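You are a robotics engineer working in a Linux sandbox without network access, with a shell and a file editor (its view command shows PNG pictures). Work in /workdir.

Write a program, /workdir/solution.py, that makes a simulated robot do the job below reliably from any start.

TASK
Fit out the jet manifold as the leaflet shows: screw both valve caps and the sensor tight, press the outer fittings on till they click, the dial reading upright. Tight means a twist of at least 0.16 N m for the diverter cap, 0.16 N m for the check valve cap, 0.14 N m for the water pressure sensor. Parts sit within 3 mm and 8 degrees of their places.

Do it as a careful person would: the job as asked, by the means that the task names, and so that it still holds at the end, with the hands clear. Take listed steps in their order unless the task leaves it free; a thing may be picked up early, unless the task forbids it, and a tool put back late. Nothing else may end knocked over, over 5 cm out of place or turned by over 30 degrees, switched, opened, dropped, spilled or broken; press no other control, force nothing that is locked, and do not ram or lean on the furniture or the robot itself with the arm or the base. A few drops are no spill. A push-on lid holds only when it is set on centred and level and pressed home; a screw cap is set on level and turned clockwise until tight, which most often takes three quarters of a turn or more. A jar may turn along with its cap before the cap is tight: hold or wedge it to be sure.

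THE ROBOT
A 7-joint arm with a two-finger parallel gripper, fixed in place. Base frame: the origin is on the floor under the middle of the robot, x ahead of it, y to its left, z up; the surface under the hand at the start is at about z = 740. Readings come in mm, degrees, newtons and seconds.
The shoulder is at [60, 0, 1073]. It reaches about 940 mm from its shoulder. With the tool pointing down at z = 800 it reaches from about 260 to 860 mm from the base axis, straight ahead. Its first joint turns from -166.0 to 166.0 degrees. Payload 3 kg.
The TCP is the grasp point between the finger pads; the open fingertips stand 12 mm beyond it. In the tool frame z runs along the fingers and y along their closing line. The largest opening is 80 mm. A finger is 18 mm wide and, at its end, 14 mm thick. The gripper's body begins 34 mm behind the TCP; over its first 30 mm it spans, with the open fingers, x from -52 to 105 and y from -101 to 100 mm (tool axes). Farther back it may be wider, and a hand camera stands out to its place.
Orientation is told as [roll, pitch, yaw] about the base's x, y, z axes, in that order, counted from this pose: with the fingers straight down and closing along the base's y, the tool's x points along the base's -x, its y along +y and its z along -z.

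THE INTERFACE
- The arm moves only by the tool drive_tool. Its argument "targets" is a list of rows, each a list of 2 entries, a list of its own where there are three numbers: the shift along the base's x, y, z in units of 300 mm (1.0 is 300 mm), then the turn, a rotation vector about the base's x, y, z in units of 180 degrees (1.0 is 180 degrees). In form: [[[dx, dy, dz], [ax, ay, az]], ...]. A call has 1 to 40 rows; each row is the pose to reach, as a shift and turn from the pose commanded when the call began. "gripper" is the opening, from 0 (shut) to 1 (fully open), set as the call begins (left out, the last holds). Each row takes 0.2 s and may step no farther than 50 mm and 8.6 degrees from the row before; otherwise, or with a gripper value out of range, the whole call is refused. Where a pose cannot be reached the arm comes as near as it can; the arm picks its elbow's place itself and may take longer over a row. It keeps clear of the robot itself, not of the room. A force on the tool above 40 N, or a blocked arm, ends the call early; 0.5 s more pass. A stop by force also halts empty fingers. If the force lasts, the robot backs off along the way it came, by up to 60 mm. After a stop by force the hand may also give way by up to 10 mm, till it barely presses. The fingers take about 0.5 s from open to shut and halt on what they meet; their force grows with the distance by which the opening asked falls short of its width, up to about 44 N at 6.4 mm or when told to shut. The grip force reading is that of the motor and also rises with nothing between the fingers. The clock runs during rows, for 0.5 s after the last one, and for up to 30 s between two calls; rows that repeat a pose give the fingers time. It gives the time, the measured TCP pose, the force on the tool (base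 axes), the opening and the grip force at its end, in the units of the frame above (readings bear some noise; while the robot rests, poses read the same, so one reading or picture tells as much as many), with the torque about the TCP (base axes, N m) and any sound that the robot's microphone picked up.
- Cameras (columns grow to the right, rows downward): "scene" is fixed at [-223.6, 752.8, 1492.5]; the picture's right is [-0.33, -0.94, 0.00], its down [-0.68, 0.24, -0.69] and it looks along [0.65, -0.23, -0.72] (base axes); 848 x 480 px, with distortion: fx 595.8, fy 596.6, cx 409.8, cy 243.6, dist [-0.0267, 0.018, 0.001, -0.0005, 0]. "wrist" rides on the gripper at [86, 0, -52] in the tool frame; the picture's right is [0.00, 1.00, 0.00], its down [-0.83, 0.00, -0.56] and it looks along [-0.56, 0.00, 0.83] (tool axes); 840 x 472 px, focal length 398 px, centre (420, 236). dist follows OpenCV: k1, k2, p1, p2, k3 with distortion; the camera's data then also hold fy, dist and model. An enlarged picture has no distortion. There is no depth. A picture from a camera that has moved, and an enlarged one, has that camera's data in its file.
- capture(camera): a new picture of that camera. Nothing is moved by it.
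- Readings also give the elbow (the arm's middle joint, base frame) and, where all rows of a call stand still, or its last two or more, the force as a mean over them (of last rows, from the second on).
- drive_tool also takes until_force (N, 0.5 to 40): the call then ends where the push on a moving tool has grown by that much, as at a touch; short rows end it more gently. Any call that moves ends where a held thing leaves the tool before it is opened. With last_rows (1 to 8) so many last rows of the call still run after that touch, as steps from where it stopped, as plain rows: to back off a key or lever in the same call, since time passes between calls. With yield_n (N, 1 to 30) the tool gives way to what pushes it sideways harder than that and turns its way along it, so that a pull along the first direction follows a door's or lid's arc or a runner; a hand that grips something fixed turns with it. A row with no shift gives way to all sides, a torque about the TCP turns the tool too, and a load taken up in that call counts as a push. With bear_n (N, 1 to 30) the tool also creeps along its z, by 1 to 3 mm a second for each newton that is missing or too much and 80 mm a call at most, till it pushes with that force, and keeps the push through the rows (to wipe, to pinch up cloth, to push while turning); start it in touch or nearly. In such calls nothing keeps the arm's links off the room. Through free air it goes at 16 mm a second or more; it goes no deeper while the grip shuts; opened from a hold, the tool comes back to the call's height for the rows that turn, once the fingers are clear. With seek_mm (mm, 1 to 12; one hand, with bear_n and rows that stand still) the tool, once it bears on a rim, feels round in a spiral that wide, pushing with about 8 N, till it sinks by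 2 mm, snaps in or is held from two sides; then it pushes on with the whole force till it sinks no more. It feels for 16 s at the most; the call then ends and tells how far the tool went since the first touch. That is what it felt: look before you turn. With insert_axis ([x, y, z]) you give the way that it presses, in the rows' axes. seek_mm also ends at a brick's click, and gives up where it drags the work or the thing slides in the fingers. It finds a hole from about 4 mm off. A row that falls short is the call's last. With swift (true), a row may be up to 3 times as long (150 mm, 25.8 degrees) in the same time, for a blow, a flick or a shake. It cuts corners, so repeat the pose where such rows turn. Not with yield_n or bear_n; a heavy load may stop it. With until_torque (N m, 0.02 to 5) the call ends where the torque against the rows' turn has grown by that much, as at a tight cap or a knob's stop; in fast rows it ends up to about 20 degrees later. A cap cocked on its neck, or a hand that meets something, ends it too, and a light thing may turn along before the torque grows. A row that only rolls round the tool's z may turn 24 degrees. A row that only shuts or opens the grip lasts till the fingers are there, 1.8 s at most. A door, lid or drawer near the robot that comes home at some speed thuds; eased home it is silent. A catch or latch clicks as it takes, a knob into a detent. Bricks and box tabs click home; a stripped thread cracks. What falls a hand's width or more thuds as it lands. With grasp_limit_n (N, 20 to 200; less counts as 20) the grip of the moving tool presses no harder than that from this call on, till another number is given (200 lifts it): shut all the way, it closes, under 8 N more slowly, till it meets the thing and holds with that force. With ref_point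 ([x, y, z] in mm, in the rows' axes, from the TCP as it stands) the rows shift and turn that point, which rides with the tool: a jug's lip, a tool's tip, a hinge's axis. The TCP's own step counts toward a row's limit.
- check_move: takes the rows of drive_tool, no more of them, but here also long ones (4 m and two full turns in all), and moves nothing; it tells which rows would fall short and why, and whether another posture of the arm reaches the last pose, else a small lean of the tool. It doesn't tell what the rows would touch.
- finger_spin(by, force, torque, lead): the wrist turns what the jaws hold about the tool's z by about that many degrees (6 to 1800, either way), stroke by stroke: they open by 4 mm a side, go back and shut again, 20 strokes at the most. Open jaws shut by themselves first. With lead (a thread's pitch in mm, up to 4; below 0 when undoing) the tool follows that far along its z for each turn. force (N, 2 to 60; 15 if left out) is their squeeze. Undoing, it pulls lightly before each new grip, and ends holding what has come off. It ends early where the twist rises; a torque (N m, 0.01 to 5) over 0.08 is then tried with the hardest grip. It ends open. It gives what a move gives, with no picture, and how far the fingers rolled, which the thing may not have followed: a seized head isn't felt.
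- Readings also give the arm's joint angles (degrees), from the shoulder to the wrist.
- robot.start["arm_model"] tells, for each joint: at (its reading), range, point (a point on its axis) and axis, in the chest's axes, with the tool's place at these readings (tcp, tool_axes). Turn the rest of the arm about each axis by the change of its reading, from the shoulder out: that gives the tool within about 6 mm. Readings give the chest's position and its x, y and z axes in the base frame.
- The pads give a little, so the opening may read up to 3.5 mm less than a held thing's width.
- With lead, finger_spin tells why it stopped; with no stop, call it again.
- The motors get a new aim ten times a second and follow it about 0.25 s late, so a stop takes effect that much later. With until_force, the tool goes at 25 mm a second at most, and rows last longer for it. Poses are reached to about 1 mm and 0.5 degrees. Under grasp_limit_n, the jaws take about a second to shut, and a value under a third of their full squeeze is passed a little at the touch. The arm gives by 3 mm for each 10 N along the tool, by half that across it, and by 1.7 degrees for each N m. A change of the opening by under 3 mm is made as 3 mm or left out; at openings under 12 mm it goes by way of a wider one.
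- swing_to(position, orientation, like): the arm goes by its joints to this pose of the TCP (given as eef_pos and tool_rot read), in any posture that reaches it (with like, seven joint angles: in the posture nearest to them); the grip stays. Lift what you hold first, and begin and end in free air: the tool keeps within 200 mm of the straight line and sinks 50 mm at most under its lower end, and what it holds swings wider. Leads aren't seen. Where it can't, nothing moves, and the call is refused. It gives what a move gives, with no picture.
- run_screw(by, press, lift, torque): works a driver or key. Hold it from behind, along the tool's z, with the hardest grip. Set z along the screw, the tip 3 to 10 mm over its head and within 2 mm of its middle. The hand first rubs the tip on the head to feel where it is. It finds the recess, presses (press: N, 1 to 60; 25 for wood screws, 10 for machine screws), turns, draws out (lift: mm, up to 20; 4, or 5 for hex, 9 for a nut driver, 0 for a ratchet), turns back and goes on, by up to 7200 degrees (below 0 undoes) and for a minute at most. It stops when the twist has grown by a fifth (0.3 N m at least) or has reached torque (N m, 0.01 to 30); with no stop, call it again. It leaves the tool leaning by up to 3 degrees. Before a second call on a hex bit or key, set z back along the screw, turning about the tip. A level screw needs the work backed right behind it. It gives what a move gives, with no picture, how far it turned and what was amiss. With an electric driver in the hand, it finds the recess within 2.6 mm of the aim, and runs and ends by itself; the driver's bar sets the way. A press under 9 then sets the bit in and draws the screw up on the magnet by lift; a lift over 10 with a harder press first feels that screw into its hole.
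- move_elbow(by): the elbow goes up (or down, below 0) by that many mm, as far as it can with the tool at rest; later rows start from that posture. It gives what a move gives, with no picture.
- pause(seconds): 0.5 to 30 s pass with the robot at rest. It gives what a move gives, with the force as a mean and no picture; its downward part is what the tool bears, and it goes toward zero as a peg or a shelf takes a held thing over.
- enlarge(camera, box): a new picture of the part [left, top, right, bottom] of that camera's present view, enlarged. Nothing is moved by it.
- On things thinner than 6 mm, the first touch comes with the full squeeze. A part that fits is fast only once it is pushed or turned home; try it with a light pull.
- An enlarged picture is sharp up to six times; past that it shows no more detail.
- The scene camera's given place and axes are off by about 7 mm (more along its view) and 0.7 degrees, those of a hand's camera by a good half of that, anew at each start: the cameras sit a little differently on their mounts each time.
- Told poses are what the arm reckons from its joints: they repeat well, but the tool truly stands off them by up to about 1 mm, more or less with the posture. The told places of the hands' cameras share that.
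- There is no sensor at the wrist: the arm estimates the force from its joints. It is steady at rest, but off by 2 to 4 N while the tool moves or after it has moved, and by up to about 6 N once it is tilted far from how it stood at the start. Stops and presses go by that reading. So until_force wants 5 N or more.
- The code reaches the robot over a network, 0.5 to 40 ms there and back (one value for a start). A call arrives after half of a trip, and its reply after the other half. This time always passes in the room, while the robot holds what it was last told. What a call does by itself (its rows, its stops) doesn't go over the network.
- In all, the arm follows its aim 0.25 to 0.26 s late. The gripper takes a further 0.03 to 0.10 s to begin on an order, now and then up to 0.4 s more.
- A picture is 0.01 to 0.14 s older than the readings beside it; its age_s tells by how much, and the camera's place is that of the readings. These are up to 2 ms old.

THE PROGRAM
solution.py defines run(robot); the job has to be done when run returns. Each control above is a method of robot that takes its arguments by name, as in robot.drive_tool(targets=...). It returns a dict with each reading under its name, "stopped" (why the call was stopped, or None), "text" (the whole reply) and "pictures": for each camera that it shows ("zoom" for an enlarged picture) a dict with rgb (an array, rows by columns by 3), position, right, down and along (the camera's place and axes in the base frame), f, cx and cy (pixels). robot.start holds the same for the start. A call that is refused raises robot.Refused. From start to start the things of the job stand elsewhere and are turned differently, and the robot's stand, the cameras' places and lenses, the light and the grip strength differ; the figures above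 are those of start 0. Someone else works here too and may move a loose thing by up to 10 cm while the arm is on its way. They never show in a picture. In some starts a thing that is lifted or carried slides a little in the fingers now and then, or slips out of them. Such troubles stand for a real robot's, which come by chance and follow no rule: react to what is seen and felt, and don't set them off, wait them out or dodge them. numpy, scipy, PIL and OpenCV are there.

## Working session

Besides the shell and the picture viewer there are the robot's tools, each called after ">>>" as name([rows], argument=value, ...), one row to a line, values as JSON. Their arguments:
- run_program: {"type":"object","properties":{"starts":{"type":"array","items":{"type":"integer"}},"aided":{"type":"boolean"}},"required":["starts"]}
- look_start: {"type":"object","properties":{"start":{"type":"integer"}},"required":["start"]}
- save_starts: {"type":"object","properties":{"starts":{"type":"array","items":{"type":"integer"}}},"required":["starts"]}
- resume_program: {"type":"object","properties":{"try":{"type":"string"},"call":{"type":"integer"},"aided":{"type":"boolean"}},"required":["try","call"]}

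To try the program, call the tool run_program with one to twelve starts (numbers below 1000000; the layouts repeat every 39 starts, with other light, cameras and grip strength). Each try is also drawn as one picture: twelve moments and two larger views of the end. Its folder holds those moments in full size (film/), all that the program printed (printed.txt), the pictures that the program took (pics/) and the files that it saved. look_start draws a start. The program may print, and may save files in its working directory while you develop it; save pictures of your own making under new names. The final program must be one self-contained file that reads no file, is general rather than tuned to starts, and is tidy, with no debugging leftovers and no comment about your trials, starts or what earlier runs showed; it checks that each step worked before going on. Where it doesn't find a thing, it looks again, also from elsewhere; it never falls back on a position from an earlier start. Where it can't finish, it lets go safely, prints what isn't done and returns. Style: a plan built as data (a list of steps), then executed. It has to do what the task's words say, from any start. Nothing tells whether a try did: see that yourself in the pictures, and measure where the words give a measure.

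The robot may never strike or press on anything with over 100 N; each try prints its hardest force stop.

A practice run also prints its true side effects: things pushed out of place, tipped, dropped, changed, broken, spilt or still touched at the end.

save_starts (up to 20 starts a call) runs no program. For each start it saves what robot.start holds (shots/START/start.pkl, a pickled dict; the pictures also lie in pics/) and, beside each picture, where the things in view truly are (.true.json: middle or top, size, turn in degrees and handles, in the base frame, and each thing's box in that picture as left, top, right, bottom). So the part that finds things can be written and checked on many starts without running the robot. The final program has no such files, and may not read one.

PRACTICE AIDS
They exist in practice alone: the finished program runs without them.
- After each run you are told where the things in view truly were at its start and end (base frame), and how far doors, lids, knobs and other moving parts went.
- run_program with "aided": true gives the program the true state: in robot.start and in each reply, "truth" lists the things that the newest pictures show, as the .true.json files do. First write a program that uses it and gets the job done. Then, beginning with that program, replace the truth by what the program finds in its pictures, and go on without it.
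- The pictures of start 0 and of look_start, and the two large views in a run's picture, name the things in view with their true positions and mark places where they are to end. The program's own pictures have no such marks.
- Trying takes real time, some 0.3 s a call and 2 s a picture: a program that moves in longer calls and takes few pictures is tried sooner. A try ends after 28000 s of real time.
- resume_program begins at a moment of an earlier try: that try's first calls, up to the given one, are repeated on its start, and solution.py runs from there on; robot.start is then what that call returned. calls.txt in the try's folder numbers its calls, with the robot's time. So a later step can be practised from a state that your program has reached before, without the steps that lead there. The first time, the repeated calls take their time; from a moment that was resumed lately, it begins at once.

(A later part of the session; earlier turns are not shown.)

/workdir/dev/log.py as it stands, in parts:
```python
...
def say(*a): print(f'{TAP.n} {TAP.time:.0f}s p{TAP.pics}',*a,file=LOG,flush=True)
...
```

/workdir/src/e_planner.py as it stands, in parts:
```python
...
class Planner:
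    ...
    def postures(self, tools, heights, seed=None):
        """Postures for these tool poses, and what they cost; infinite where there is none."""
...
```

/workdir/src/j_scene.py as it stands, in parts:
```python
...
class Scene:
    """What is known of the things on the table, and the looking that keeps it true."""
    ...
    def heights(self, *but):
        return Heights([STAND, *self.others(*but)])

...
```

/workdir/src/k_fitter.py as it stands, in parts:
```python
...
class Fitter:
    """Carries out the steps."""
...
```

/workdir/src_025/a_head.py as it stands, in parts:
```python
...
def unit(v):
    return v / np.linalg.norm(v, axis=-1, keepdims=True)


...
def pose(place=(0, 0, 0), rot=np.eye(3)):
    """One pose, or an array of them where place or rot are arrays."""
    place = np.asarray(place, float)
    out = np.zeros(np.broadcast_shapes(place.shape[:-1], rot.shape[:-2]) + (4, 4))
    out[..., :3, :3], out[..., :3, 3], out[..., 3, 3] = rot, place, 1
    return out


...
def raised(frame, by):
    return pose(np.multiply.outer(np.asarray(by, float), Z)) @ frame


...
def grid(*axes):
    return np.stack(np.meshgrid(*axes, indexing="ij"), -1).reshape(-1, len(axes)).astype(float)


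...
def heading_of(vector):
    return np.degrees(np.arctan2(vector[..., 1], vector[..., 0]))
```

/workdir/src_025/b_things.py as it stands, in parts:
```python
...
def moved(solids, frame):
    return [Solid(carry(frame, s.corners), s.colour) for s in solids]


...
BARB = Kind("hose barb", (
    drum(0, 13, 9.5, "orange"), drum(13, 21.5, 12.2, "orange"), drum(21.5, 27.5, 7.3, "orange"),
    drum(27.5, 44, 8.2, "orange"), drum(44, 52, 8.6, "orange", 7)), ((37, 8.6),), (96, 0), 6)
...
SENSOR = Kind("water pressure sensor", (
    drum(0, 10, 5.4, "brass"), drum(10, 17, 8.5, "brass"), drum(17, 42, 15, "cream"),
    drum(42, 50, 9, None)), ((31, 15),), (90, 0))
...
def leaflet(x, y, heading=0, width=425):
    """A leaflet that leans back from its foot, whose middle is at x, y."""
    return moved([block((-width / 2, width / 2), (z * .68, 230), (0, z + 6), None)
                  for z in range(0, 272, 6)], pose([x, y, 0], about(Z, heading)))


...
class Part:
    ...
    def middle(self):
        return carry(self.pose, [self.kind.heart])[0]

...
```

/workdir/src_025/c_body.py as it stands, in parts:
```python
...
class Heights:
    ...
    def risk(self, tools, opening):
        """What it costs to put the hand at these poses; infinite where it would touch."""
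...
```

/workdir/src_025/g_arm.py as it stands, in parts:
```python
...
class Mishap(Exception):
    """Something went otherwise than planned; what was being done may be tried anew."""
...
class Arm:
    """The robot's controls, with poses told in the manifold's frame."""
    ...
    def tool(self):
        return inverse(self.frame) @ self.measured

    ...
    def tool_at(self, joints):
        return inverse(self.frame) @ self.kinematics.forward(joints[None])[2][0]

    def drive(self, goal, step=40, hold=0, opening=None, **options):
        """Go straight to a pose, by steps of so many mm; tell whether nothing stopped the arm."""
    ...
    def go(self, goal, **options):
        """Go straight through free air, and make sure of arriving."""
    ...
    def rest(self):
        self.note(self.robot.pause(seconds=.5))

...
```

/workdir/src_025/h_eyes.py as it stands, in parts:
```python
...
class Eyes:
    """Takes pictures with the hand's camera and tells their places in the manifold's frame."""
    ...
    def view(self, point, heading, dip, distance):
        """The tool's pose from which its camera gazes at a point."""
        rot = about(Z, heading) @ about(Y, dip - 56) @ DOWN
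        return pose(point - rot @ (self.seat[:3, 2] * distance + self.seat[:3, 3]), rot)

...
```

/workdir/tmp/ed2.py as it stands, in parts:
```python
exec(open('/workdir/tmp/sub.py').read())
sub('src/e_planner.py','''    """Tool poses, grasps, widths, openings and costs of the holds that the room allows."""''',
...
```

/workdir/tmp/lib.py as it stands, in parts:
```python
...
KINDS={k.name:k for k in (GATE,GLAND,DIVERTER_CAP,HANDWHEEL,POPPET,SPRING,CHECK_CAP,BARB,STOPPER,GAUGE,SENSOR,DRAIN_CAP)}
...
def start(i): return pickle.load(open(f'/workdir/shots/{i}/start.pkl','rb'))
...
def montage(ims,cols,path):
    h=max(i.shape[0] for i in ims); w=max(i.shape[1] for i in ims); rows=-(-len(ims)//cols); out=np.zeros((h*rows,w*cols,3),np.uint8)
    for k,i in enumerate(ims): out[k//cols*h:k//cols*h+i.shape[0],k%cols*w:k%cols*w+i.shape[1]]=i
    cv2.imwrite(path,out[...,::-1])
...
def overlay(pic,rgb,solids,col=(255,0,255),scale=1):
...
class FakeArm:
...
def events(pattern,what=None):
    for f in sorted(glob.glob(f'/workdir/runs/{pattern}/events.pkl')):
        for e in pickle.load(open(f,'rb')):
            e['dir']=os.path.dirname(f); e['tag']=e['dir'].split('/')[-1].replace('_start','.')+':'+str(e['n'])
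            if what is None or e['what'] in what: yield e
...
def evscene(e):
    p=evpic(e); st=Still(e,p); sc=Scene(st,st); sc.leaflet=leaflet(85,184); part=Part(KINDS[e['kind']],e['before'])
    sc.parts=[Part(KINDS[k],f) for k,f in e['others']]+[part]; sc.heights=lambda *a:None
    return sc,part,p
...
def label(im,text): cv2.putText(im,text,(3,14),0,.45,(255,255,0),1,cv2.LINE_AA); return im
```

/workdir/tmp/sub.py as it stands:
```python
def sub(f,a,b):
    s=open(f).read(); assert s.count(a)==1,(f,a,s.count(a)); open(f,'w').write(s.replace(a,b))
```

>>> run_program(starts=[35,38,27,59,63,64,73,61,42], aided=true)

```text
start 35: the program ran to its end; ended at 1368 s after 738 calls; force stops 0; side effects: none; picture: runs/026_start35/film.png
truly, at the start (base frame, mm): diverter gate middle [615.0, 215.0, 778.0], turned -26.0 degrees; stem gland middle [440.0, 221.0, 751.0], turned 11.0 degrees; check valve poppet middle [430.0, -3.0, 763.0], turned -95.0 degrees; coil spring middle [729.0, 175.0, 759.0], turned -174.0 degrees; diverter cap middle [683.0, -259.0, 748.0], turned 79.0 degrees; valve handwheel middle [775.0, 30.0, 752.0], turned 96.0 degrees; check valve cap middle [549.0, -56.0, 755.0], turned 110.0 degrees; hose barb middle [693.0, 269.0, 751.0], turned -122.0 degrees; hose barb middle [488.0, -256.0, 751.0], turned 66.0 degrees; hose barb middle [765.0, 95.0, 751.0], turned -132.0 degrees; blanking stopper middle [609.0, -360.0, 752.0], turned 133.0 degrees; pressure gauge middle [790.0, 235.0, 760.0], turned 70.0 degrees; water pressure sensor middle [583.0, -201.0, 755.0], turned -170.0 degrees; drain cap middle [748.0, -185.0, 750.0], turned 154.0 degrees; bench grinder switch middle [673.0, 580.0, 928.0], turned to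 -7.0 degrees (shut -7.0, open 7.0)
truly, at the end (base frame, mm): stem gland middle [665.0, 86.0, 811.0], turned 86.0 degrees; diverter cap middle [665.0, 86.0, 808.0], turned 82.0 degrees; valve handwheel middle [665.0, 86.0, 836.0], turned -90.0 degrees; check valve cap middle [665.0, 22.0, 815.0], turned -111.0 degrees; hose barb middle [665.0, -22.0, 824.0], turned -150.0 degrees; hose barb middle [665.0, -56.0, 824.0], turned -149.0 degrees; hose barb middle [665.0, -124.0, 824.0], turned 120.0 degrees; blanking stopper middle [665.0, -90.0, 816.0], turned -180.0 degrees; pressure gauge middle [717.0, -39.0, 806.0], turned -88.0 degrees; water pressure sensor middle [615.0, -73.0, 811.0], turned -106.0 degrees; drain cap middle [615.0, -124.0, 796.0], turned 50.0 degrees; gauge stand middle [787.0, -72.0, 748.0], turned -90.0 degrees; small capacitor middle [545.0, -347.0, 772.0], turned -90.0 degrees; capacitor boot middle [535.0, -410.0, 751.0], turned -90.0 degrees; manifold leaflet middle [944.0, 18.0, 873.0], turned -90.0 degrees; stud spacer middle [689.0, -539.0, 745.0], turned -90.0 degrees
truly, parts that move: bench grinder switch turns from -7 (shut) to 7 (open) degrees: -7 at the start, -7 to -7 on the way, -7 at the end
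pressure gauge: the fingers missed the pressure gauge
fitted 14 cpu 188

start 38: the program ran to its end; ended at 1094 s after 587 calls; force stops 0; side effects: none; picture: runs/026_start38/film.png
truly, at the start (base frame, mm): diverter gate middle [617.0, 209.0, 778.0], turned 120.0 degrees; stem gland middle [552.0, 86.0, 751.0], turned -176.0 degrees; check valve poppet middle [577.0, 23.0, 763.0], turned 64.0 degrees; coil spring middle [750.0, 255.0, 759.0], turned 34.0 degrees; diverter cap middle [482.0, -71.0, 748.0], turned 3.0 degrees; valve handwheel middle [799.0, 200.0, 752.0], turned -83.0 degrees; check valve cap middle [467.0, 129.0, 755.0], turned 87.0 degrees; hose barb middle [730.0, 157.0, 751.0], turned 92.0 degrees; hose barb middle [417.0, -187.0, 751.0], turned 144.0 degrees; hose barb middle [758.0, -277.0, 751.0], turned -131.0 degrees; blanking stopper middle [643.0, -187.0, 752.0], turned -99.0 degrees; pressure gauge middle [820.0, 42.0, 760.0], turned -25.0 degrees; water pressure sensor middle [628.0, -60.0, 755.0], turned 145.0 degrees; drain cap middle [610.0, 84.0, 750.0], turned -166.0 degrees; gauge stand middle [837.0, -72.0, 748.0], turned -90.0 degrees
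truly, at the end (base frame, mm): stem gland middle [715.0, 86.0, 811.0], turned -160.0 degrees; diverter cap middle [715.0, 86.0, 808.0], turned 50.0 degrees; valve handwheel middle [716.0, 86.0, 836.0], turned 179.0 degrees; check valve cap middle [715.0, 22.0, 815.0], turned 15.0 degrees; hose barb middle [715.0, -56.0, 824.0], turned -150.0 degrees; hose barb middle [715.0, -22.0, 824.0], turned -155.0 degrees; hose barb middle [715.0, -124.0, 824.0], turned 150.0 degrees; blanking stopper middle [715.0, -90.0, 816.0], turned -149.0 degrees; pressure gauge middle [767.0, -39.0, 806.0], turned -90.0 degrees; water pressure sensor middle [665.0, -73.0, 811.0], turned -90.0 degrees; drain cap middle [665.0, -124.0, 796.0], turned -150.0 degrees; gauge stand middle [837.0, -72.0, 748.0], turned -90.0 degrees; small capacitor middle [595.0, -347.0, 772.0], turned -90.0 degrees; capacitor boot middle [585.0, -410.0, 751.0], turned -90.0 degrees; manifold leaflet middle [989.0, -12.0, 873.0], turned -87.0 degrees; water slinger middle [585.0, -472.0, 745.0], turned -90.0 degrees
truly, parts that move: bench grinder wheels turns from 0 (shut) to 180 (open) degrees: 0 at the start, 0 to 0 on the way, 0 at the end
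diverter gate: the fingers missed the water pressure sensor
fitted 14 cpu 128

start 27: the program ran to its end; ended at 1235 s after 659 calls; force stops 0; side effects: none; picture: runs/026_start27/film.png
truly, at the start (base frame, mm): diverter gate middle [242.0, 609.0, 778.0], turned -164.0 degrees; stem gland middle [336.0, 646.0, 751.0], turned -122.0 degrees; check valve poppet middle [502.0, 713.0, 763.0], turned -25.0 degrees; coil spring middle [359.0, 739.0, 759.0], turned 79.0 degrees; diverter cap middle [699.0, 418.0, 748.0], turned 128.0 degrees; valve handwheel middle [414.0, 705.0, 752.0], turned 3.0 degrees; check valve cap middle [379.0, 346.0, 755.0], turned -103.0 degrees; hose barb middle [255.0, 503.0, 751.0], turned -72.0 degrees; hose barb middle [349.0, 516.0, 751.0], turned 57.0 degrees; hose barb middle [618.0, 294.0, 751.0], turned -141.0 degrees; blanking stopper middle [474.0, 362.0, 752.0], turned 130.0 degrees; pressure gauge middle [555.0, 575.0, 760.0], turned -31.0 degrees; water pressure sensor middle [643.0, 362.0, 755.0], turned -79.0 degrees; drain cap middle [319.0, 434.0, 750.0], turned 0.0 degrees; small capacitor middle [631.0, 211.0, 772.0], turned -45.0 degrees; capacitor boot middle [668.0, 159.0, 751.0], turned -45.0 degrees
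truly, at the end (base frame, mm): stem gland middle [409.0, 602.0, 811.0], turned 149.0 degrees; diverter cap middle [409.0, 602.0, 808.0], turned 85.0 degrees; valve handwheel middle [409.0, 603.0, 836.0], turned -136.0 degrees; check valve cap middle [455.0, 557.0, 815.0], turned -132.0 degrees; hose barb middle [558.0, 453.0, 824.0], turned -108.0 degrees; hose barb middle [486.0, 525.0, 824.0], turned -106.0 degrees; hose barb middle [510.0, 501.0, 824.0], turned -108.0 degrees; blanking stopper middle [534.0, 477.0, 816.0], turned -105.0 degrees; pressure gauge middle [534.0, 550.0, 806.0], turned -44.0 degrees; water pressure sensor middle [486.0, 454.0, 811.0], turned -119.0 degrees; drain cap middle [522.0, 418.0, 796.0], turned -166.0 degrees; gauge stand middle [607.0, 576.0, 748.0], turned -45.0 degrees; manifold leaflet middle [654.0, 751.0, 873.0], turned -45.0 degrees
check valve cap: the check valve cap is not where it was
fitted 14 cpu 147

start 59: the program ran to its end; ended at 1201 s after 636 calls; force stops 0; side effects: none; picture: runs/026_start59/film.png
truly, at the start (base frame, mm): diverter gate middle [666.0, 247.0, 778.0], turned 40.0 degrees; stem gland middle [518.0, 19.0, 751.0], turned 140.0 degrees; check valve poppet middle [536.0, 249.0, 763.0], turned -149.0 degrees; coil spring middle [589.0, 251.0, 759.0], turned 46.0 degrees; diverter cap middle [634.0, -268.0, 748.0], turned 71.0 degrees; valve handwheel middle [767.0, 266.0, 752.0], turned -101.0 degrees; check valve cap middle [520.0, 152.0, 755.0], turned 55.0 degrees; hose barb middle [789.0, -141.0, 751.0], turned 43.0 degrees; hose barb middle [714.0, -156.0, 751.0], turned 178.0 degrees; hose barb middle [413.0, -170.0, 751.0], turned 49.0 degrees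; blanking stopper middle [762.0, 136.0, 752.0], turned -55.0 degrees; pressure gauge middle [638.0, -179.0, 760.0], turned -8.0 degrees; water pressure sensor middle [746.0, -46.0, 763.0], turned 27.0 degrees; drain cap middle [798.0, 73.0, 750.0], turned -93.0 degrees
truly, at the end (base frame, mm): stem gland middle [665.0, 136.0, 811.0], turned -43.0 degrees; diverter cap middle [665.0, 136.0, 808.0], turned -107.0 degrees; valve handwheel middle [665.0, 136.0, 836.0], turned -45.0 degrees; check valve cap middle [665.0, 72.0, 815.0], turned 135.0 degrees; hose barb middle [665.0, -74.0, 824.0], turned -150.0 degrees; hose barb middle [665.0, -6.0, 824.0], turned -144.0 degrees; hose barb middle [665.0, 28.0, 824.0], turned -148.0 degrees; blanking stopper middle [665.0, -40.0, 816.0], turned -139.0 degrees; pressure gauge middle [717.0, 11.0, 806.0], turned -90.0 degrees; water pressure sensor middle [615.0, -23.0, 811.0], turned -109.0 degrees; drain cap middle [615.0, -74.0, 796.0], turned 116.0 degrees; gauge stand middle [788.0, -22.0, 748.0], turned -90.0 degrees; small capacitor middle [545.0, -297.0, 772.0], turned -90.0 degrees; capacitor boot middle [535.0, -360.0, 751.0], turned -90.0 degrees; manifold leaflet middle [934.0, 81.0, 873.0], turned -89.0 degrees
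truly, parts that move: bench grinder switch turns from -7 (shut) to 7 (open) degrees: -7 at the start, -7 to -7 on the way, -7 at the end
fitted 14 cpu 116

start 63: the program ran to its end; ended at 1314 s after 707 calls; force stops 0; side effects: none; picture: runs/026_start63/film.png
truly, at the start (base frame, mm): diverter gate middle [740.0, 308.0, 778.0], turned -177.0 degrees; stem gland middle [539.0, 232.0, 751.0], turned -75.0 degrees; check valve poppet middle [441.0, 95.0, 763.0], turned 121.0 degrees; coil spring middle [426.0, 213.0, 759.0], turned 136.0 degrees; diverter cap middle [564.0, -109.0, 748.0], turned -100.0 degrees; valve handwheel middle [808.0, 325.0, 752.0], turned -166.0 degrees; check valve cap middle [546.0, 302.0, 755.0], turned 173.0 degrees; hose barb middle [416.0, -175.0, 751.0], turned -1.0 degrees; hose barb middle [349.0, 233.0, 751.0], turned -50.0 degrees; hose barb middle [524.0, 112.0, 751.0], turned 129.0 degrees; blanking stopper middle [750.0, 120.0, 752.0], turned -7.0 degrees; pressure gauge middle [612.0, -207.0, 760.0], turned -154.0 degrees; water pressure sensor middle [761.0, 231.0, 755.0], turned 56.0 degrees; drain cap middle [801.0, 129.0, 750.0], turned 153.0 degrees; small capacitor middle [545.0, -247.0, 772.0], turned -90.0 degrees; capacitor boot middle [535.0, -310.0, 751.0], turned -90.0 degrees
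truly, at the end (base frame, mm): stem gland middle [665.0, 186.0, 811.0], turned -31.0 degrees; diverter cap middle [665.0, 186.0, 808.0], turned -37.0 degrees; valve handwheel middle [665.0, 187.0, 836.0], turned -135.0 degrees; check valve cap middle [665.0, 122.0, 815.0], turned 177.0 degrees; hose barb middle [665.0, 44.0, 824.0], turned -148.0 degrees; hose barb middle [665.0, -24.0, 824.0], turned 150.0 degrees; hose barb middle [665.0, 78.0, 824.0], turned -149.0 degrees; blanking stopper middle [665.0, 10.0, 816.0], turned -148.0 degrees; pressure gauge middle [717.0, 61.0, 806.0], turned -92.0 degrees; water pressure sensor middle [615.0, 27.0, 811.0], turned -109.0 degrees; drain cap middle [615.0, -24.0, 796.0], turned 29.0 degrees; gauge stand middle [787.0, 28.0, 748.0], turned -90.0 degrees; manifold leaflet middle [944.0, 118.0, 873.0], turned -90.0 degrees
hose barb: the hose barb is not where it was
fitted 14 cpu 186

start 64: the program ran to its end; ended at 1321 s after 688 calls; force stops 0; side effects: none; picture: runs/026_start64/film.png
truly, at the start (base frame, mm): diverter gate middle [472.0, -30.0, 778.0], turned -147.0 degrees; stem gland middle [799.0, 169.0, 751.0], turned -177.0 degrees; check valve poppet middle [429.0, 235.0, 763.0], turned 54.0 degrees; coil spring middle [566.0, 138.0, 759.0], turned -17.0 degrees; diverter cap middle [751.0, -144.0, 748.0], turned -4.0 degrees; valve handwheel middle [640.0, 221.0, 752.0], turned -116.0 degrees; check valve cap middle [555.0, 226.0, 755.0], turned 145.0 degrees; hose barb middle [583.0, -29.0, 752.0], turned 7.0 degrees; hose barb middle [797.0, 80.0, 751.0], turned -162.0 degrees; hose barb middle [486.0, -162.0, 751.0], turned -145.0 degrees; blanking stopper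 middle [664.0, -117.0, 752.0], turned -140.0 degrees; pressure gauge middle [583.0, -86.0, 760.0], turned -86.0 degrees; water pressure sensor middle [534.0, 67.0, 755.0], turned -174.0 degrees; drain cap middle [768.0, -236.0, 750.0], turned -74.0 degrees; small capacitor middle [545.0, -297.0, 772.0], turned -90.0 degrees; capacitor boot middle [535.0, -360.0, 751.0], turned -90.0 degrees
truly, at the end (base frame, mm): stem gland middle [665.0, 136.0, 811.0], turned -145.0 degrees; diverter cap middle [665.0, 136.0, 808.0], turned 163.0 degrees; valve handwheel middle [666.0, 136.0, 836.0], turned 134.0 degrees; check valve cap middle [665.0, 72.0, 815.0], turned 132.0 degrees; hose barb middle [665.0, -74.0, 824.0], turned 121.0 degrees; hose barb middle [665.0, 28.0, 824.0], turned -150.0 degrees; hose barb middle [665.0, -6.0, 824.0], turned -151.0 degrees; blanking stopper middle [665.0, -40.0, 816.0], turned -148.0 degrees; pressure gauge middle [717.0, 11.0, 806.0], turned -90.0 degrees; water pressure sensor middle [615.0, -23.0, 811.0], turned -116.0 degrees; drain cap middle [615.0, -74.0, 796.0], turned 45.0 degrees; gauge stand middle [787.0, -22.0, 748.0], turned -90.0 degrees; manifold leaflet middle [944.0, 68.0, 873.0], turned -90.0 degrees
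pressure gauge: stopped in row 2: the held thing left the tool; the commanded pose is now the measured one
fitted 14 cpu 194

start 73: the program ran to its end; ended at 1518 s after 840 calls; force stops 0; side effects: none; picture: runs/026_start73/film.png
truly, at the start (base frame, mm): diverter gate middle [377.0, 125.0, 778.0], turned 141.0 degrees; stem gland middle [662.0, 186.0, 751.0], turned -96.0 degrees; check valve poppet middle [498.0, 177.0, 763.0], turned 81.0 degrees; coil spring middle [587.0, 218.0, 759.0], turned -98.0 degrees; diverter cap middle [528.0, -40.0, 748.0], turned -165.0 degrees; valve handwheel middle [783.0, 158.0, 752.0], turned 68.0 degrees; check valve cap middle [567.0, 84.0, 755.0], turned -24.0 degrees; hose barb middle [523.0, -150.0, 751.0], turned -4.0 degrees; hose barb middle [717.0, -335.0, 751.0], turned -150.0 degrees; hose barb middle [733.0, -169.0, 751.0], turned -124.0 degrees; blanking stopper middle [452.0, -140.0, 752.0], turned 122.0 degrees; pressure gauge middle [798.0, 54.0, 760.0], turned -58.0 degrees; water pressure sensor middle [793.0, -259.0, 755.0], turned 174.0 degrees; drain cap middle [459.0, 108.0, 750.0], turned 3.0 degrees
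truly, at the end (base frame, mm): diverter gate middle [377.0, 125.0, 778.0], turned 141.0 degrees; stem gland middle [662.0, 186.0, 751.0], turned -96.0 degrees; check valve poppet middle [498.0, 177.0, 763.0], turned 81.0 degrees; coil spring middle [587.0, 218.0, 759.0], turned -98.0 degrees; diverter cap middle [528.0, -40.0, 748.0], turned -165.0 degrees; check valve cap middle [567.0, 84.0, 755.0], turned -24.0 degrees; hose barb middle [523.0, -150.0, 751.0], turned -4.0 degrees; hose barb middle [388.0, -265.0, 751.0], turned 61.0 degrees; hose barb middle [733.0, -169.0, 751.0], turned -124.0 degrees; blanking stopper middle [452.0, -140.0, 752.0], turned 122.0 degrees; pressure gauge middle [798.0, 54.0, 760.0], turned -58.0 degrees; water pressure sensor middle [793.0, -259.0, 755.0], turned 174.0 degrees; drain cap middle [459.0, 108.0, 750.0], turned 3.0 degrees; gauge stand middle [787.0, -72.0, 748.0], turned -90.0 degrees; small capacitor middle [545.0, -347.0, 772.0], turned -90.0 degrees; capacitor boot middle [535.0, -410.0, 751.0], turned -90.0 degrees
diverter gate: the hose barb sits badly in the fingers
diverter gate: no view can be reached
diverter gate: no view can be reached
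diverter gate: no view can be reached
diverter gate: no view can be reached
diverter gate: no view can be reached
diverter gate: no view can be reached
diverter gate: no view can be reached
diverter gate: no view can be reached
diverter gate: no view can be reached
diverter gate: no view can be reached
diverter gate: no view can be reached
diverter gate: no view can be reached
diverter gate: no view can be reached
diverter gate: no view can be reached
diverter gate: no view can be reached
diverter gate: no view can be reached
diverter gate: no view can be reached
gave up on the diverter gate; not done: diverter gate, stem gland, diverter cap, valve handwheel, check valve poppet, coil spring, check valve cap, hose barb, hose barb, blanking stopper, hose barb, pressure gauge, water pressure sensor, drain cap
fitted 0 cpu 564

start 61: the program ran to its end; ended at 1142 s after 612 calls; force stops 0; side effects: none; picture: runs/026_start61/film.png
truly, at the start (base frame, mm): diverter gate middle [779.0, 105.0, 778.0], turned -58.0 degrees; stem gland middle [435.0, 228.0, 751.0], turned 149.0 degrees; check valve poppet middle [674.0, 240.0, 763.0], turned 30.0 degrees; coil spring middle [627.0, 223.0, 759.0], turned 15.0 degrees; diverter cap middle [618.0, -130.0, 748.0], turned -96.0 degrees; valve handwheel middle [745.0, 272.0, 752.0], turned 148.0 degrees; check valve cap middle [525.0, 11.0, 755.0], turned 123.0 degrees; hose barb middle [784.0, -141.0, 751.0], turned 11.0 degrees; hose barb middle [689.0, -167.0, 751.0], turned 8.0 degrees; hose barb middle [450.0, 113.0, 751.0], turned 57.0 degrees; blanking stopper middle [550.0, -61.0, 752.0], turned 108.0 degrees; pressure gauge middle [743.0, 205.0, 760.0], turned 3.0 degrees; water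 pressure sensor middle [767.0, -223.0, 755.0], turned -154.0 degrees; drain cap middle [420.0, -56.0, 750.0], turned 149.0 degrees; small capacitor middle [545.0, -297.0, 772.0], turned -90.0 degrees; capacitor boot middle [535.0, -360.0, 751.0], turned -90.0 degrees
truly, at the end (base frame, mm): stem gland middle [665.0, 137.0, 811.0], turned 167.0 degrees; diverter cap middle [665.0, 136.0, 808.0], turned -49.0 degrees; valve handwheel middle [666.0, 137.0, 836.0], turned 1.0 degrees; check valve cap middle [665.0, 72.0, 815.0], turned -69.0 degrees; hose barb middle [665.0, -74.0, 824.0], turned 151.0 degrees; hose barb middle [665.0, -6.0, 824.0], turned -150.0 degrees; hose barb middle [665.0, 28.0, 824.0], turned -150.0 degrees; blanking stopper middle [665.0, -40.0, 816.0], turned -150.0 degrees; pressure gauge middle [717.0, 11.0, 806.0], turned -89.0 degrees; water pressure sensor middle [615.0, -23.0, 811.0], turned 107.0 degrees; drain cap middle [615.0, -74.0, 796.0], turned 14.0 degrees; gauge stand middle [787.0, -22.0, 748.0], turned -90.0 degrees; manifold leaflet middle [944.0, 68.0, 873.0], turned -90.0 degrees
water pressure sensor: the water pressure sensor is not where it was
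fitted 14 cpu 104

start 42: the program ran to its end; ended at 1293 s after 690 calls; force stops 0; side effects: none; picture: runs/026_start42/film.png
truly, at the start (base frame, mm): diverter gate middle [281.0, 751.0, 778.0], turned -35.0 degrees; stem gland middle [416.0, 746.0, 751.0], turned -39.0 degrees; check valve poppet middle [303.0, 836.0, 763.0], turned -48.0 degrees; coil spring middle [128.0, 696.0, 759.0], turned 66.0 degrees; diverter cap middle [525.0, 471.0, 748.0], turned -154.0 degrees; valve handwheel middle [314.0, 549.0, 752.0], turned -101.0 degrees; check valve cap middle [195.0, 680.0, 755.0], turned 119.0 degrees; hose barb middle [84.0, 546.0, 751.0], turned 144.0 degrees; hose barb middle [270.0, 430.0, 751.0], turned -108.0 degrees; hose barb middle [383.0, 402.0, 751.0], turned -92.0 degrees; blanking stopper middle [617.0, 408.0, 752.0], turned -42.0 degrees; pressure gauge middle [233.0, 604.0, 760.0], turned -62.0 degrees; water pressure sensor middle [528.0, 342.0, 755.0], turned 121.0 degrees; drain cap middle [565.0, 538.0, 750.0], turned 96.0 degrees; small capacitor middle [560.0, 281.0, 772.0], turned -45.0 degrees; capacitor boot middle [598.0, 230.0, 751.0], turned -45.0 degrees
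truly, at the end (base frame, mm): stem gland middle [338.0, 672.0, 811.0], turned 156.0 degrees; diverter cap middle [339.0, 672.0, 808.0], turned 179.0 degrees; valve handwheel middle [339.0, 673.0, 836.0], turned 89.0 degrees; check valve cap middle [384.0, 627.0, 815.0], turned 138.0 degrees; hose barb middle [487.0, 524.0, 824.0], turned -165.0 degrees; hose barb middle [415.0, 596.0, 824.0], turned -106.0 degrees; hose barb middle [439.0, 572.0, 824.0], turned -103.0 degrees; blanking stopper middle [463.0, 548.0, 816.0], turned -105.0 degrees; pressure gauge middle [464.0, 621.0, 806.0], turned -46.0 degrees; water pressure sensor middle [416.0, 525.0, 811.0], turned -131.0 degrees; drain cap middle [452.0, 489.0, 796.0], turned 21.0 degrees; gauge stand middle [537.0, 647.0, 748.0], turned -45.0 degrees; small capacitor middle [560.0, 281.0, 772.0], turned -45.0 degrees; capacitor boot middle [598.0, 230.0, 751.0], turned -45.0 degrees; manifold leaflet middle [584.0, 821.0, 873.0], turned -45.0 degrees; water slinger middle [641.0, 186.0, 745.0], turned -45.0 degrees
truly, parts that move: bench grinder switch turns from -7 (shut) to 7 (open) degrees: -7 at the start, -7 to -7 on the way, -7 at the end; bench grinder wheels turns from 0 (shut) to 180 (open) degrees: 0 at the start, 0 to 0 on the way, 0 at the end
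diverter gate: stopped in row 6: the force on the tool changed by as much as was asked; the commanded pose now lies on the row's line, as far along as the tool got
fitted 14 cpu 174
```

```bash
cd /workdir && sed -n 1,30p runs/026_start73/log.txt | cut -c1-210; for s in 35 38 42; do echo == $s; grep -B5 -A3 "MISHAP" runs/026_start$s/log.txt | cut -c1-190; done
```

```text
0 0s p0 spot 0.345
33 40s p11 calibrate 0.472 0.614
33 40s p11 leaflet [ 70. 184.   0.] 0.6586161
33 40s p11 stock 14
33 40s p11 ahead hose barb
37 80s p12 look e barb at(421.8 52.9 11.9) h6 moved(1.0 -0.3 -0.1)(0.4 0.4 0.7) err(-0.6 -0.1 0.8) tilt 96/95 0.63 0.41
41 84s p13 reach e barb at(421.8 53.0 11.7) h6  err(-0.6 -0.1 0.6) tilt 96/95 0.65 0.40
42 85s p13 shut e barb at(421.8 53.0 11.7) h5  err(-9.5 -3.3 0.3) tilt 94/95 OFF 18.40 17.00
48 96s p14 slid 0.017768161 0.104522586 [-5.2 -0.6 -1.  -2. ]
48 96s p14 hover e barb at(348.8 -270.7 47.5) h6 moved(0.0 -0.0 0.0)(0.0 -0.1 -0.0) err(-4.9 7.8 8.5) tilt 89/98 OFF 0.37
48 96s p14 replan 4.531
48 96s p14 MISHAP the hose barb sits badly in the fingers
53 113s p15 slid 0.120730236 0.120730236 [ 0.  -0.3  1.   0. ]
53 113s p15 hover e barb at(348.8 -270.4 62.0) h6 moved(0.0 0.0 0.1)(-0.0 -0.3 0.0) err(-5.2 8.0 8.1) tilt 89/98 OFF 0.41
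63 143s p16 inspect r gate at(-0.0 0.0 41.5) h6  err(233.4 -175.9 -3.8) tilt 0/0 spin 51 OFF -0.17 0.19 -0.72
84 166s p23 stock 14
84 166s p23 MISHAP no view can be reached
92 186s p24 inspect r gate at(-0.0 0.0 41.7) h6  err(232.8 -176.7 -3.1) tilt 0/0 spin 51 OFF 0.00 0.21 -0.72
113 208s p31 stock 14
113 208s p31 MISHAP no view can be reached
121 229s p32 inspect r gate at(0.0 0.0 81.3) h6  err(236.6 -177.1 36.0) tilt 0/0 spin 51 OFF 39.61 0.30 -0.72
142 253s p39 missing 0
166 302s p47 stock 14
166 302s p47 MISHAP no view can be reached
174 328s p48 inspect r gate at(0.0 0.0 80.8) h6  err(237.2 -176.2 35.4) tilt 0/0 spin 51 OFF 39.08 0.30 -0.71
195 353s p55 missing 0
219 400s p63 stock 14
219 400s p63 MISHAP no view can be reached
227 426s p64 inspect r gate at(-0.0 0.0 68.7) h6  err(236.5 -175.4 23.7) tilt 0/0 spin 51 OFF 26.99 0.28 -0.70
248 449s p71 missing 0
== 35
508 939s p76 detours [4.]
512 947s p77 look  gauge at(-148.8 124.9 29.0) h6 moved(0.8 1.1 -0.1)(0.0 0.0 0.0) err(1.1 -1.0 -0.2) tilt 0/0 spin -0 0.55 0.38
513 948s p77   ! drive_tool thud None
516 951s p78 reach  gauge at(-149.0 124.9 29.1) h6  err(21.3 62.5 2.8) tilt 55/0 OFF TILT 0.32 -0.09
517 953s p78 shut  gauge at(-149.0 124.9 29.1) h6  err(21.3 62.5 2.8) tilt 55/0 OFF TILT 1.30 42.00
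517 953s p78 MISHAP the fingers missed the pressure gauge
525 962s p79 inspect  gauge at(125.0 52.0 75.4) h6  err(-173.3 150.0 69.7) tilt 55/0 OFF TILT 0.32 0.28 -0.57
546 987s p86 stock 14  gauge(-104.0 65.8 21.3)err(-1.6 -0.4 0.7) tilt 55/56
553 1000s p88 examine  gauge at(-103.9 65.9 21.3) h2  err(-0.7 -1.1 1.0) tilt 55/55 0.50 0.37 0.43 0.71 0.37
== 38
33 43s p11 stock 14
33 43s p11 ahead water pressure sensor
37 80s p12 look sensor at(148.6 -89.3 15.2) h12 moved(-0.1 -0.2 0.0)(0.0 0.0 -0.4) err(-0.3 -0.5 0.3) tilt 90/90 0.62 0.44
41 85s p13 reach sensor at(148.6 -89.2 15.2) h12  err(-0.2 -0.5 0.3) tilt 90/90 0.62 0.34
42 86s p13 shut sensor at(148.6 -89.2 15.2) h12  err(9.0 -0.6 -1.6) tilt 90/90 OFF 43.50 53.00
42 86s p13 MISHAP the fingers missed the water pressure sensor
50 95s p14 inspect r gate at(-0.0 0.0 41.4) h6  err(157.4 17.7 4.0) tilt 0/0 spin 30 OFF -0.27 0.19 -0.73
71 119s p21 stock 14
78 141s p23 examine r gate at(-123.5 -98.0 21.7) h2  err(0.4 -0.4 0.5) tilt 0/0 spin -60 0.43 0.68 0.38
== 42
33 41s p11 calibrate 0.48 0.509
33 41s p11 leaflet [ 69. 183.  -0.] 0.6496999
33 41s p11 stock 14
33 41s p11 ahead check valve poppet
37 77s p12 look poppet at(-142.3 92.0 15.3) h22 moved(-1.0 0.2 0.3)(0.0 0.0 0.0) err(2.1 0.2 -0.6) tilt 0/0 0.52 0.50
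39 80s p12 MISHAP stopped in row 6: the force on the tool changed by as much as was asked; the commanded pose now lies on the row's line, as far along as the tool got
47 90s p13 inspect r gate at(-0.0 0.0 41.6) h6  err(112.6 113.5 9.0) tilt 0/0 spin 9 OFF -0.06 0.16 -0.71
68 115s p20 missing 1
92 162s p28 stock 14
```

View /workdir/runs/026_start73/film/05_404s.png

```text
The path /workdir/runs/026_start73/film/05_404s.png does not exist. Please provide a valid path.
```

```bash
cd /workdir && sed -n 10,22p runs/026_start42/log.txt | cut -c1-230; sed -n 10,20p runs/026_start38/log.txt | cut -c1-200; ls runs/026_start73/pics | head -40 | tr '\n' ' '; cat > tmp/v31.py <<'E'
exec(open('/workdir/tmp/lib.py').read())
ims=[]
for e in events('026_start73',('look','reach','hover')):
    sc,part,p=evscene(e); im=p.rgb.copy(); overlay(p,im,moved(part.kind.solids,e['after'])); ims.append(label(im,e['tag']+e['what']))
    print(e['what'],e['tool'].round(2)[:3].tolist(),heading_of(e['after'][:3,2]),e['width'])
for e in events('026_start42',('look',)):
    sc,part,p=evscene(e); im=p.rgb.copy(); overlay(p,im,moved(part.kind.solids,e['after'])); ims.append(label(im,e['tag']+e['what']))
    print(e['what'],e['kind'],e['tool'].round(2)[:3].tolist(),e['after'][:3,3],e['width'])
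    if len(ims)==6: break
montage([cv2.resize(i,None,fx=.75,fy=.75,interpolation=cv2.INTER_AREA) for i in ims],2,'/workdir/tmp/m.png')
E
python3 tmp/v31.py
```

```text
92 162s p28 stock 14
101 191s p30 examine r gate at(-159.7 1.4 21.7) h2  err(0.3 -1.0 0.6) tilt 0/0 spin -81 0.39 0.63 0.43
107 199s p32 examine topper at(382.3 11.2 12.2) h2  err(1.8 -0.6 0.4) tilt 90/90 0.33 0.50 0.29 0.33
107 199s p32 ahead check valve poppet
111 217s p33 look poppet at(-139.6 91.7 15.3) h35 moved(-1.4 -0.1 -0.9)(0.0 0.0 0.0) err(0.5 -0.7 0.4) tilt 0/0 0.67 0.54
115 222s p34 reach poppet at(-139.5 91.7 15.0) h35  err(0.7 -0.6 0.2) tilt 0/0 0.61 0.47
116 223s p34 shut poppet at(-139.5 91.7 15.0) h35  err(1.6 3.9 -0.6) tilt 9/0 OFF 12.10 12.00
122 232s p35 slid 0.20271537 0.21173222 [ 0.5 -0.3 13.   6. ]
122 232s p35 hover poppet at(340.3 -240.0 45.1) h33 moved(-0.2 -0.1 -0.2)(0.0 -1.1 0.0) err(0.5 -0.4 1.6) tilt 2/1 0.61
124 236s p35 down poppet at(340.1 -239.6 15.9) h34  err(-0.1 -0.6 0.9) tilt 1/0 0.69
127 239s p35 choose diverter gate [4.]
132 246s p36 look r gate at(-159.4 1.7 21.7) h12 moved(0.3 -0.3 -0.1)(0.0 0.0 0.0) err(0.7 -0.4 0.5) tilt 0/0 spin -3 0.47 0.47
136 250s p37 reach r gate at(-159.5 1.7 21.7) h12  err(0.8 -0.4 0.5) tilt 0/0 spin -3 0.47 0.43
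50 95s p14 inspect r gate at(-0.0 0.0 41.4) h6  err(157.4 17.7 4.0) tilt 0/0 spin 30 OFF -0.27 0.19 -0.73
71 119s p21 stock 14
78 141s p23 examine r gate at(-123.5 -98.0 21.7) h2  err(0.4 -0.4 0.5) tilt 0/0 spin -60 0.43 0.68 0.38
84 150s p25 examine sensor at(143.1 -100.4 15.1) h2  err(0.6 -0.8 0.1) tilt 90/90 0.51 0.72 0.32
84 150s p25 ahead hose barb
89 182s p26 look e barb at(-70.7 13.0 11.9) h11 moved(-0.7 -0.1 0.1)(0.1 -0.0 -0.0) err(0.3 -0.2 0.7) tilt 96/96 0.63 0.46
93 186s p27 reach e barb at(-70.6 13.1 11.8) h11  err(0.4 -0.3 0.5) tilt 96/96 0.71 0.38
94 188s p27 shut e barb at(-70.6 13.1 11.8) h11  err(0.4 -0.3 0.5) tilt 96/96 52.60 53.00
100 194s p28 slid 0.3705326 0.37936503 [  1.5   0.6   1.  -11. ]
100 194s p28 hover e barb at(329.7 -190.5 41.8) h11 moved(0.2 0.1 0.2)(0.0 -0.0 -0.0) err(0.8 -0.7 0.5) tilt 96/96 0.61
102 198s p28 down e barb at(330.1 -190.4 11.8) h11  err(1.1 -0.5 0.4) tilt 96/96 -0.15
000_scene.json 000_scene.png 000_wrist.json 000_wrist.png 003_wrist.json 003_wrist.png 007_wrist.json 007_wrist.png 010_wrist.json 010_wrist.png 014_wrist.json 014_wrist.png 017_wrist.json 017_wrist.png 021_wrist.json 021_wrist.png 024_wrist.json 024_wrist.png 028_wrist.json 028_wrist.png 032_wrist.json 032_wrist.png 035_wrist.json 035_wrist.png 039_wrist.json 039_wrist.png 045_wrist.json 045_wrist.png 050_wrist.json 050_wrist.png 058_wrist.json 058_wrist.png 064_wrist.json 064_wrist.png 077_wrist.json 077_wrist.png 080_wrist.json 080_wrist.png 083_wrist.json 083_wrist.png look [[-0.98, 0.19, 0.1, 394.61], [0.2, 0.98, 0.02, 40.95], [-0.09, 0.04, -0.99, 86.44]] -150.1944173386229 35.7
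reach [[-0.97, 0.21, 0.09, 401.01], [0.21, 0.98, 0.02, 43.06], [-0.09, 0.04, -1.0, 17.14]] -150.33731146503197 35.7
hover [[0.71, 0.7, -0.09, 367.51], [0.7, -0.71, -0.05, -253.08], [-0.1, -0.03, -0.99, 46.74]] 44.935498018040505 16.3
hover [[0.71, 0.7, -0.09, 367.51], [0.7, -0.71, -0.05, -252.78], [-0.1, -0.03, -0.99, 61.34]] 44.94511278402974 16.3
look check valve poppet [[0.92, -0.32, -0.24, -120.0], [-0.24, -0.92, 0.3, 68.61], [-0.31, -0.21, -0.93, 109.86]] [-142.30378312   91.95359362    0.01692019] 36.0
look check valve poppet [[-0.84, 0.07, -0.53, -98.21], [-0.04, 0.98, 0.2, 76.92], [0.54, 0.19, -0.82, 101.46]] [-139.58309336   91.68124315    0.02820116] 36.0
```

View /workdir/tmp/m.png

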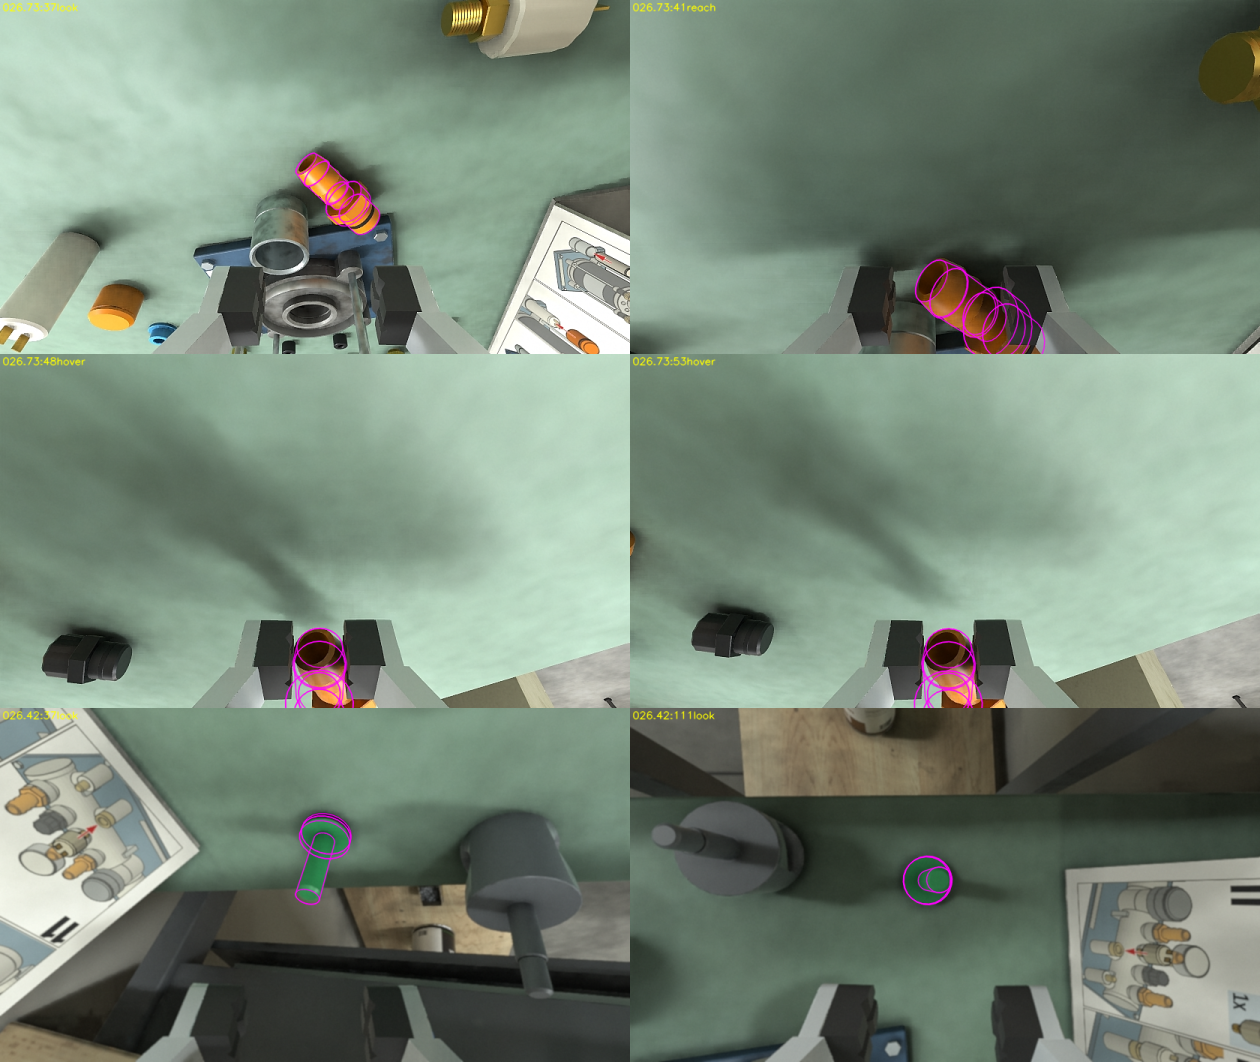

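```bash
cd /workdir && cat > tmp/v32.py <<'E'
exec(open('/workdir/tmp/lib.py').read())
e=list(events('026_start73',('inspect',)))[1]
arm=FakeArm(34); arm.frame=e['frame']; pl=Planner(arm)
eyes=Eyes.__new__(Eyes); eyes.arm=arm; eyes.planner=pl; eyes.seat=e['seat']
sc=Scene(arm,eyes); sc.leaflet=leaflet(70,184); sc.parts=[Part(KINDS[k],f) for k,f in e['others']]
H=sc.heights()
changes = grid(range(-60, 61, 15), (0, -8, -16, 10), (0, 40, -40))
for p in sc.parts:
    out=[]
    for heading in (40,140):
        tools = np.stack([eyes.view(p.middle, *c + (heading, 58, 200)) for c in changes])
        j,c=pl.postures(tools,H); r=H.risk(tools,80); out.append((int(np.isfinite(c).sum()),int(np.isfinite(r).sum()),int(np.isfinite(c+r).sum())))
    print(p.kind.name,p.middle.round(),out)
E
python3 tmp/v32.py
```

```text
diverter cap [ 126. -137.    8.] [(85, 108, 85), (97, 108, 97)]
check valve cap [  1. -97.  15.] [(88, 108, 88), (105, 108, 105)]
diverter gate [ -40. -288.   22.] [(0, 105, 0), (0, 108, 0)]
pressure gauge [ 32. 133.  29.] [(100, 108, 100), (108, 108, 108)]
stem gland [-101.   -3.    7.] [(87, 67, 60), (108, 101, 101)]
valve handwheel [-73. 118.  15.] [(92, 90, 82), (108, 108, 108)]
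hose barb [256.  69.  12.] [(108, 108, 108), (108, 108, 108)]
coil spring [-132.  -78.   19.] [(83, 46, 39), (108, 80, 80)]
water pressure sensor [345. 132.  15.] [(92, 108, 92), (88, 107, 87)]
hose barb [ 350. -279.   12.] [(45, 108, 45), (82, 108, 82)]
check valve poppet [ -91. -167.   15.] [(73, 79, 62), (92, 108, 92)]
hose barb [ 234. -142.   12.] [(94, 108, 94), (103, 108, 103)]
blanking stopper [ 225. -211.   12.] [(50, 108, 50), (71, 108, 71)]
drain cap [ -22. -206.   10.] [(45, 105, 45), (54, 108, 54)]
```

```bash
cd /workdir && cat > tmp/ed3.py <<'E'
exec(open('/workdir/tmp/sub.py').read())
sub('src/h_eyes.py','grid(range(-60, 61, 15), (0, -8, -16, 10), (0, 40, -40))','grid(range(-120, 121, 15), (0, -8, -16, 10, 22), (0, 40, -40))')
E
python3 tmp/ed3.py; sed -i 's/changes = grid(range(-60, 61, 15), (0, -8, -16, 10), (0, 40, -40))/changes = grid(range(-120, 121, 15), (0, -8, -16, 10, 22), (0, 40, -40))/' tmp/v32.py; python3 tmp/v32.py | grep gate
cat > dev/drop2.py <<'E'
real_bring=Fitter.bring; real_swing=Arm.swing; RNG=None; ARMED=False; COUNT=0
def dropped(s):
    global COUNT; COUNT+=1
    say('DROP',s.held.kind.name,s.arm.tool[:3,3].round()); s.arm.rest(); raise Mishap('dropped on purpose')
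def bring(s,move,plan,rise):
    global RNG,ARMED
    if RNG is None: RNG=np.random.default_rng(int(abs(s.arm.robot.start['eef_pos'][0])*10)+int(abs(s.arm.frame[1,3])*100))
    u=RNG.random() if COUNT<4 and not s.upset else 1; p=.1 if s.held.kind in (BARB,SENSOR) else .17
    if u<p*.8:
        s.arm.go(raised(s.arm.target,RNG.uniform(10,70))); s.arm.drive(raised(s.arm.target,30),step=20,opening=s.width+10); dropped(s)
    ARMED=u<2*p
    try: return real_bring(s,move,plan,rise)
    finally: ARMED=False
def swing(s,goal,joints,halvings=2):
    global ARMED
    if ARMED and FIT.held is not None:
        ARMED=False; u=RNG.uniform(.1,.8); j=s.joints+(joints-s.joints)*u; nxt=s.tool_at(j+(joints-s.joints)*.05)
        real_swing(s,s.tool_at(j),j); s.drive(pose(unit((nxt-s.tool)[:3,3]*(1,1,0)+1e-6)*40)@s.tool,step=20,opening=FIT.width+10); dropped(FIT)
    return real_swing(s,goal,joints,halvings)
Fitter.bring=bring; Arm.swing=swing
E
tmp/mk.sh dev/log.py dev/drop2.py
```

```text
diverter gate [ -40. -288.   22.] [(39, 252, 39), (35, 255, 35)]
```

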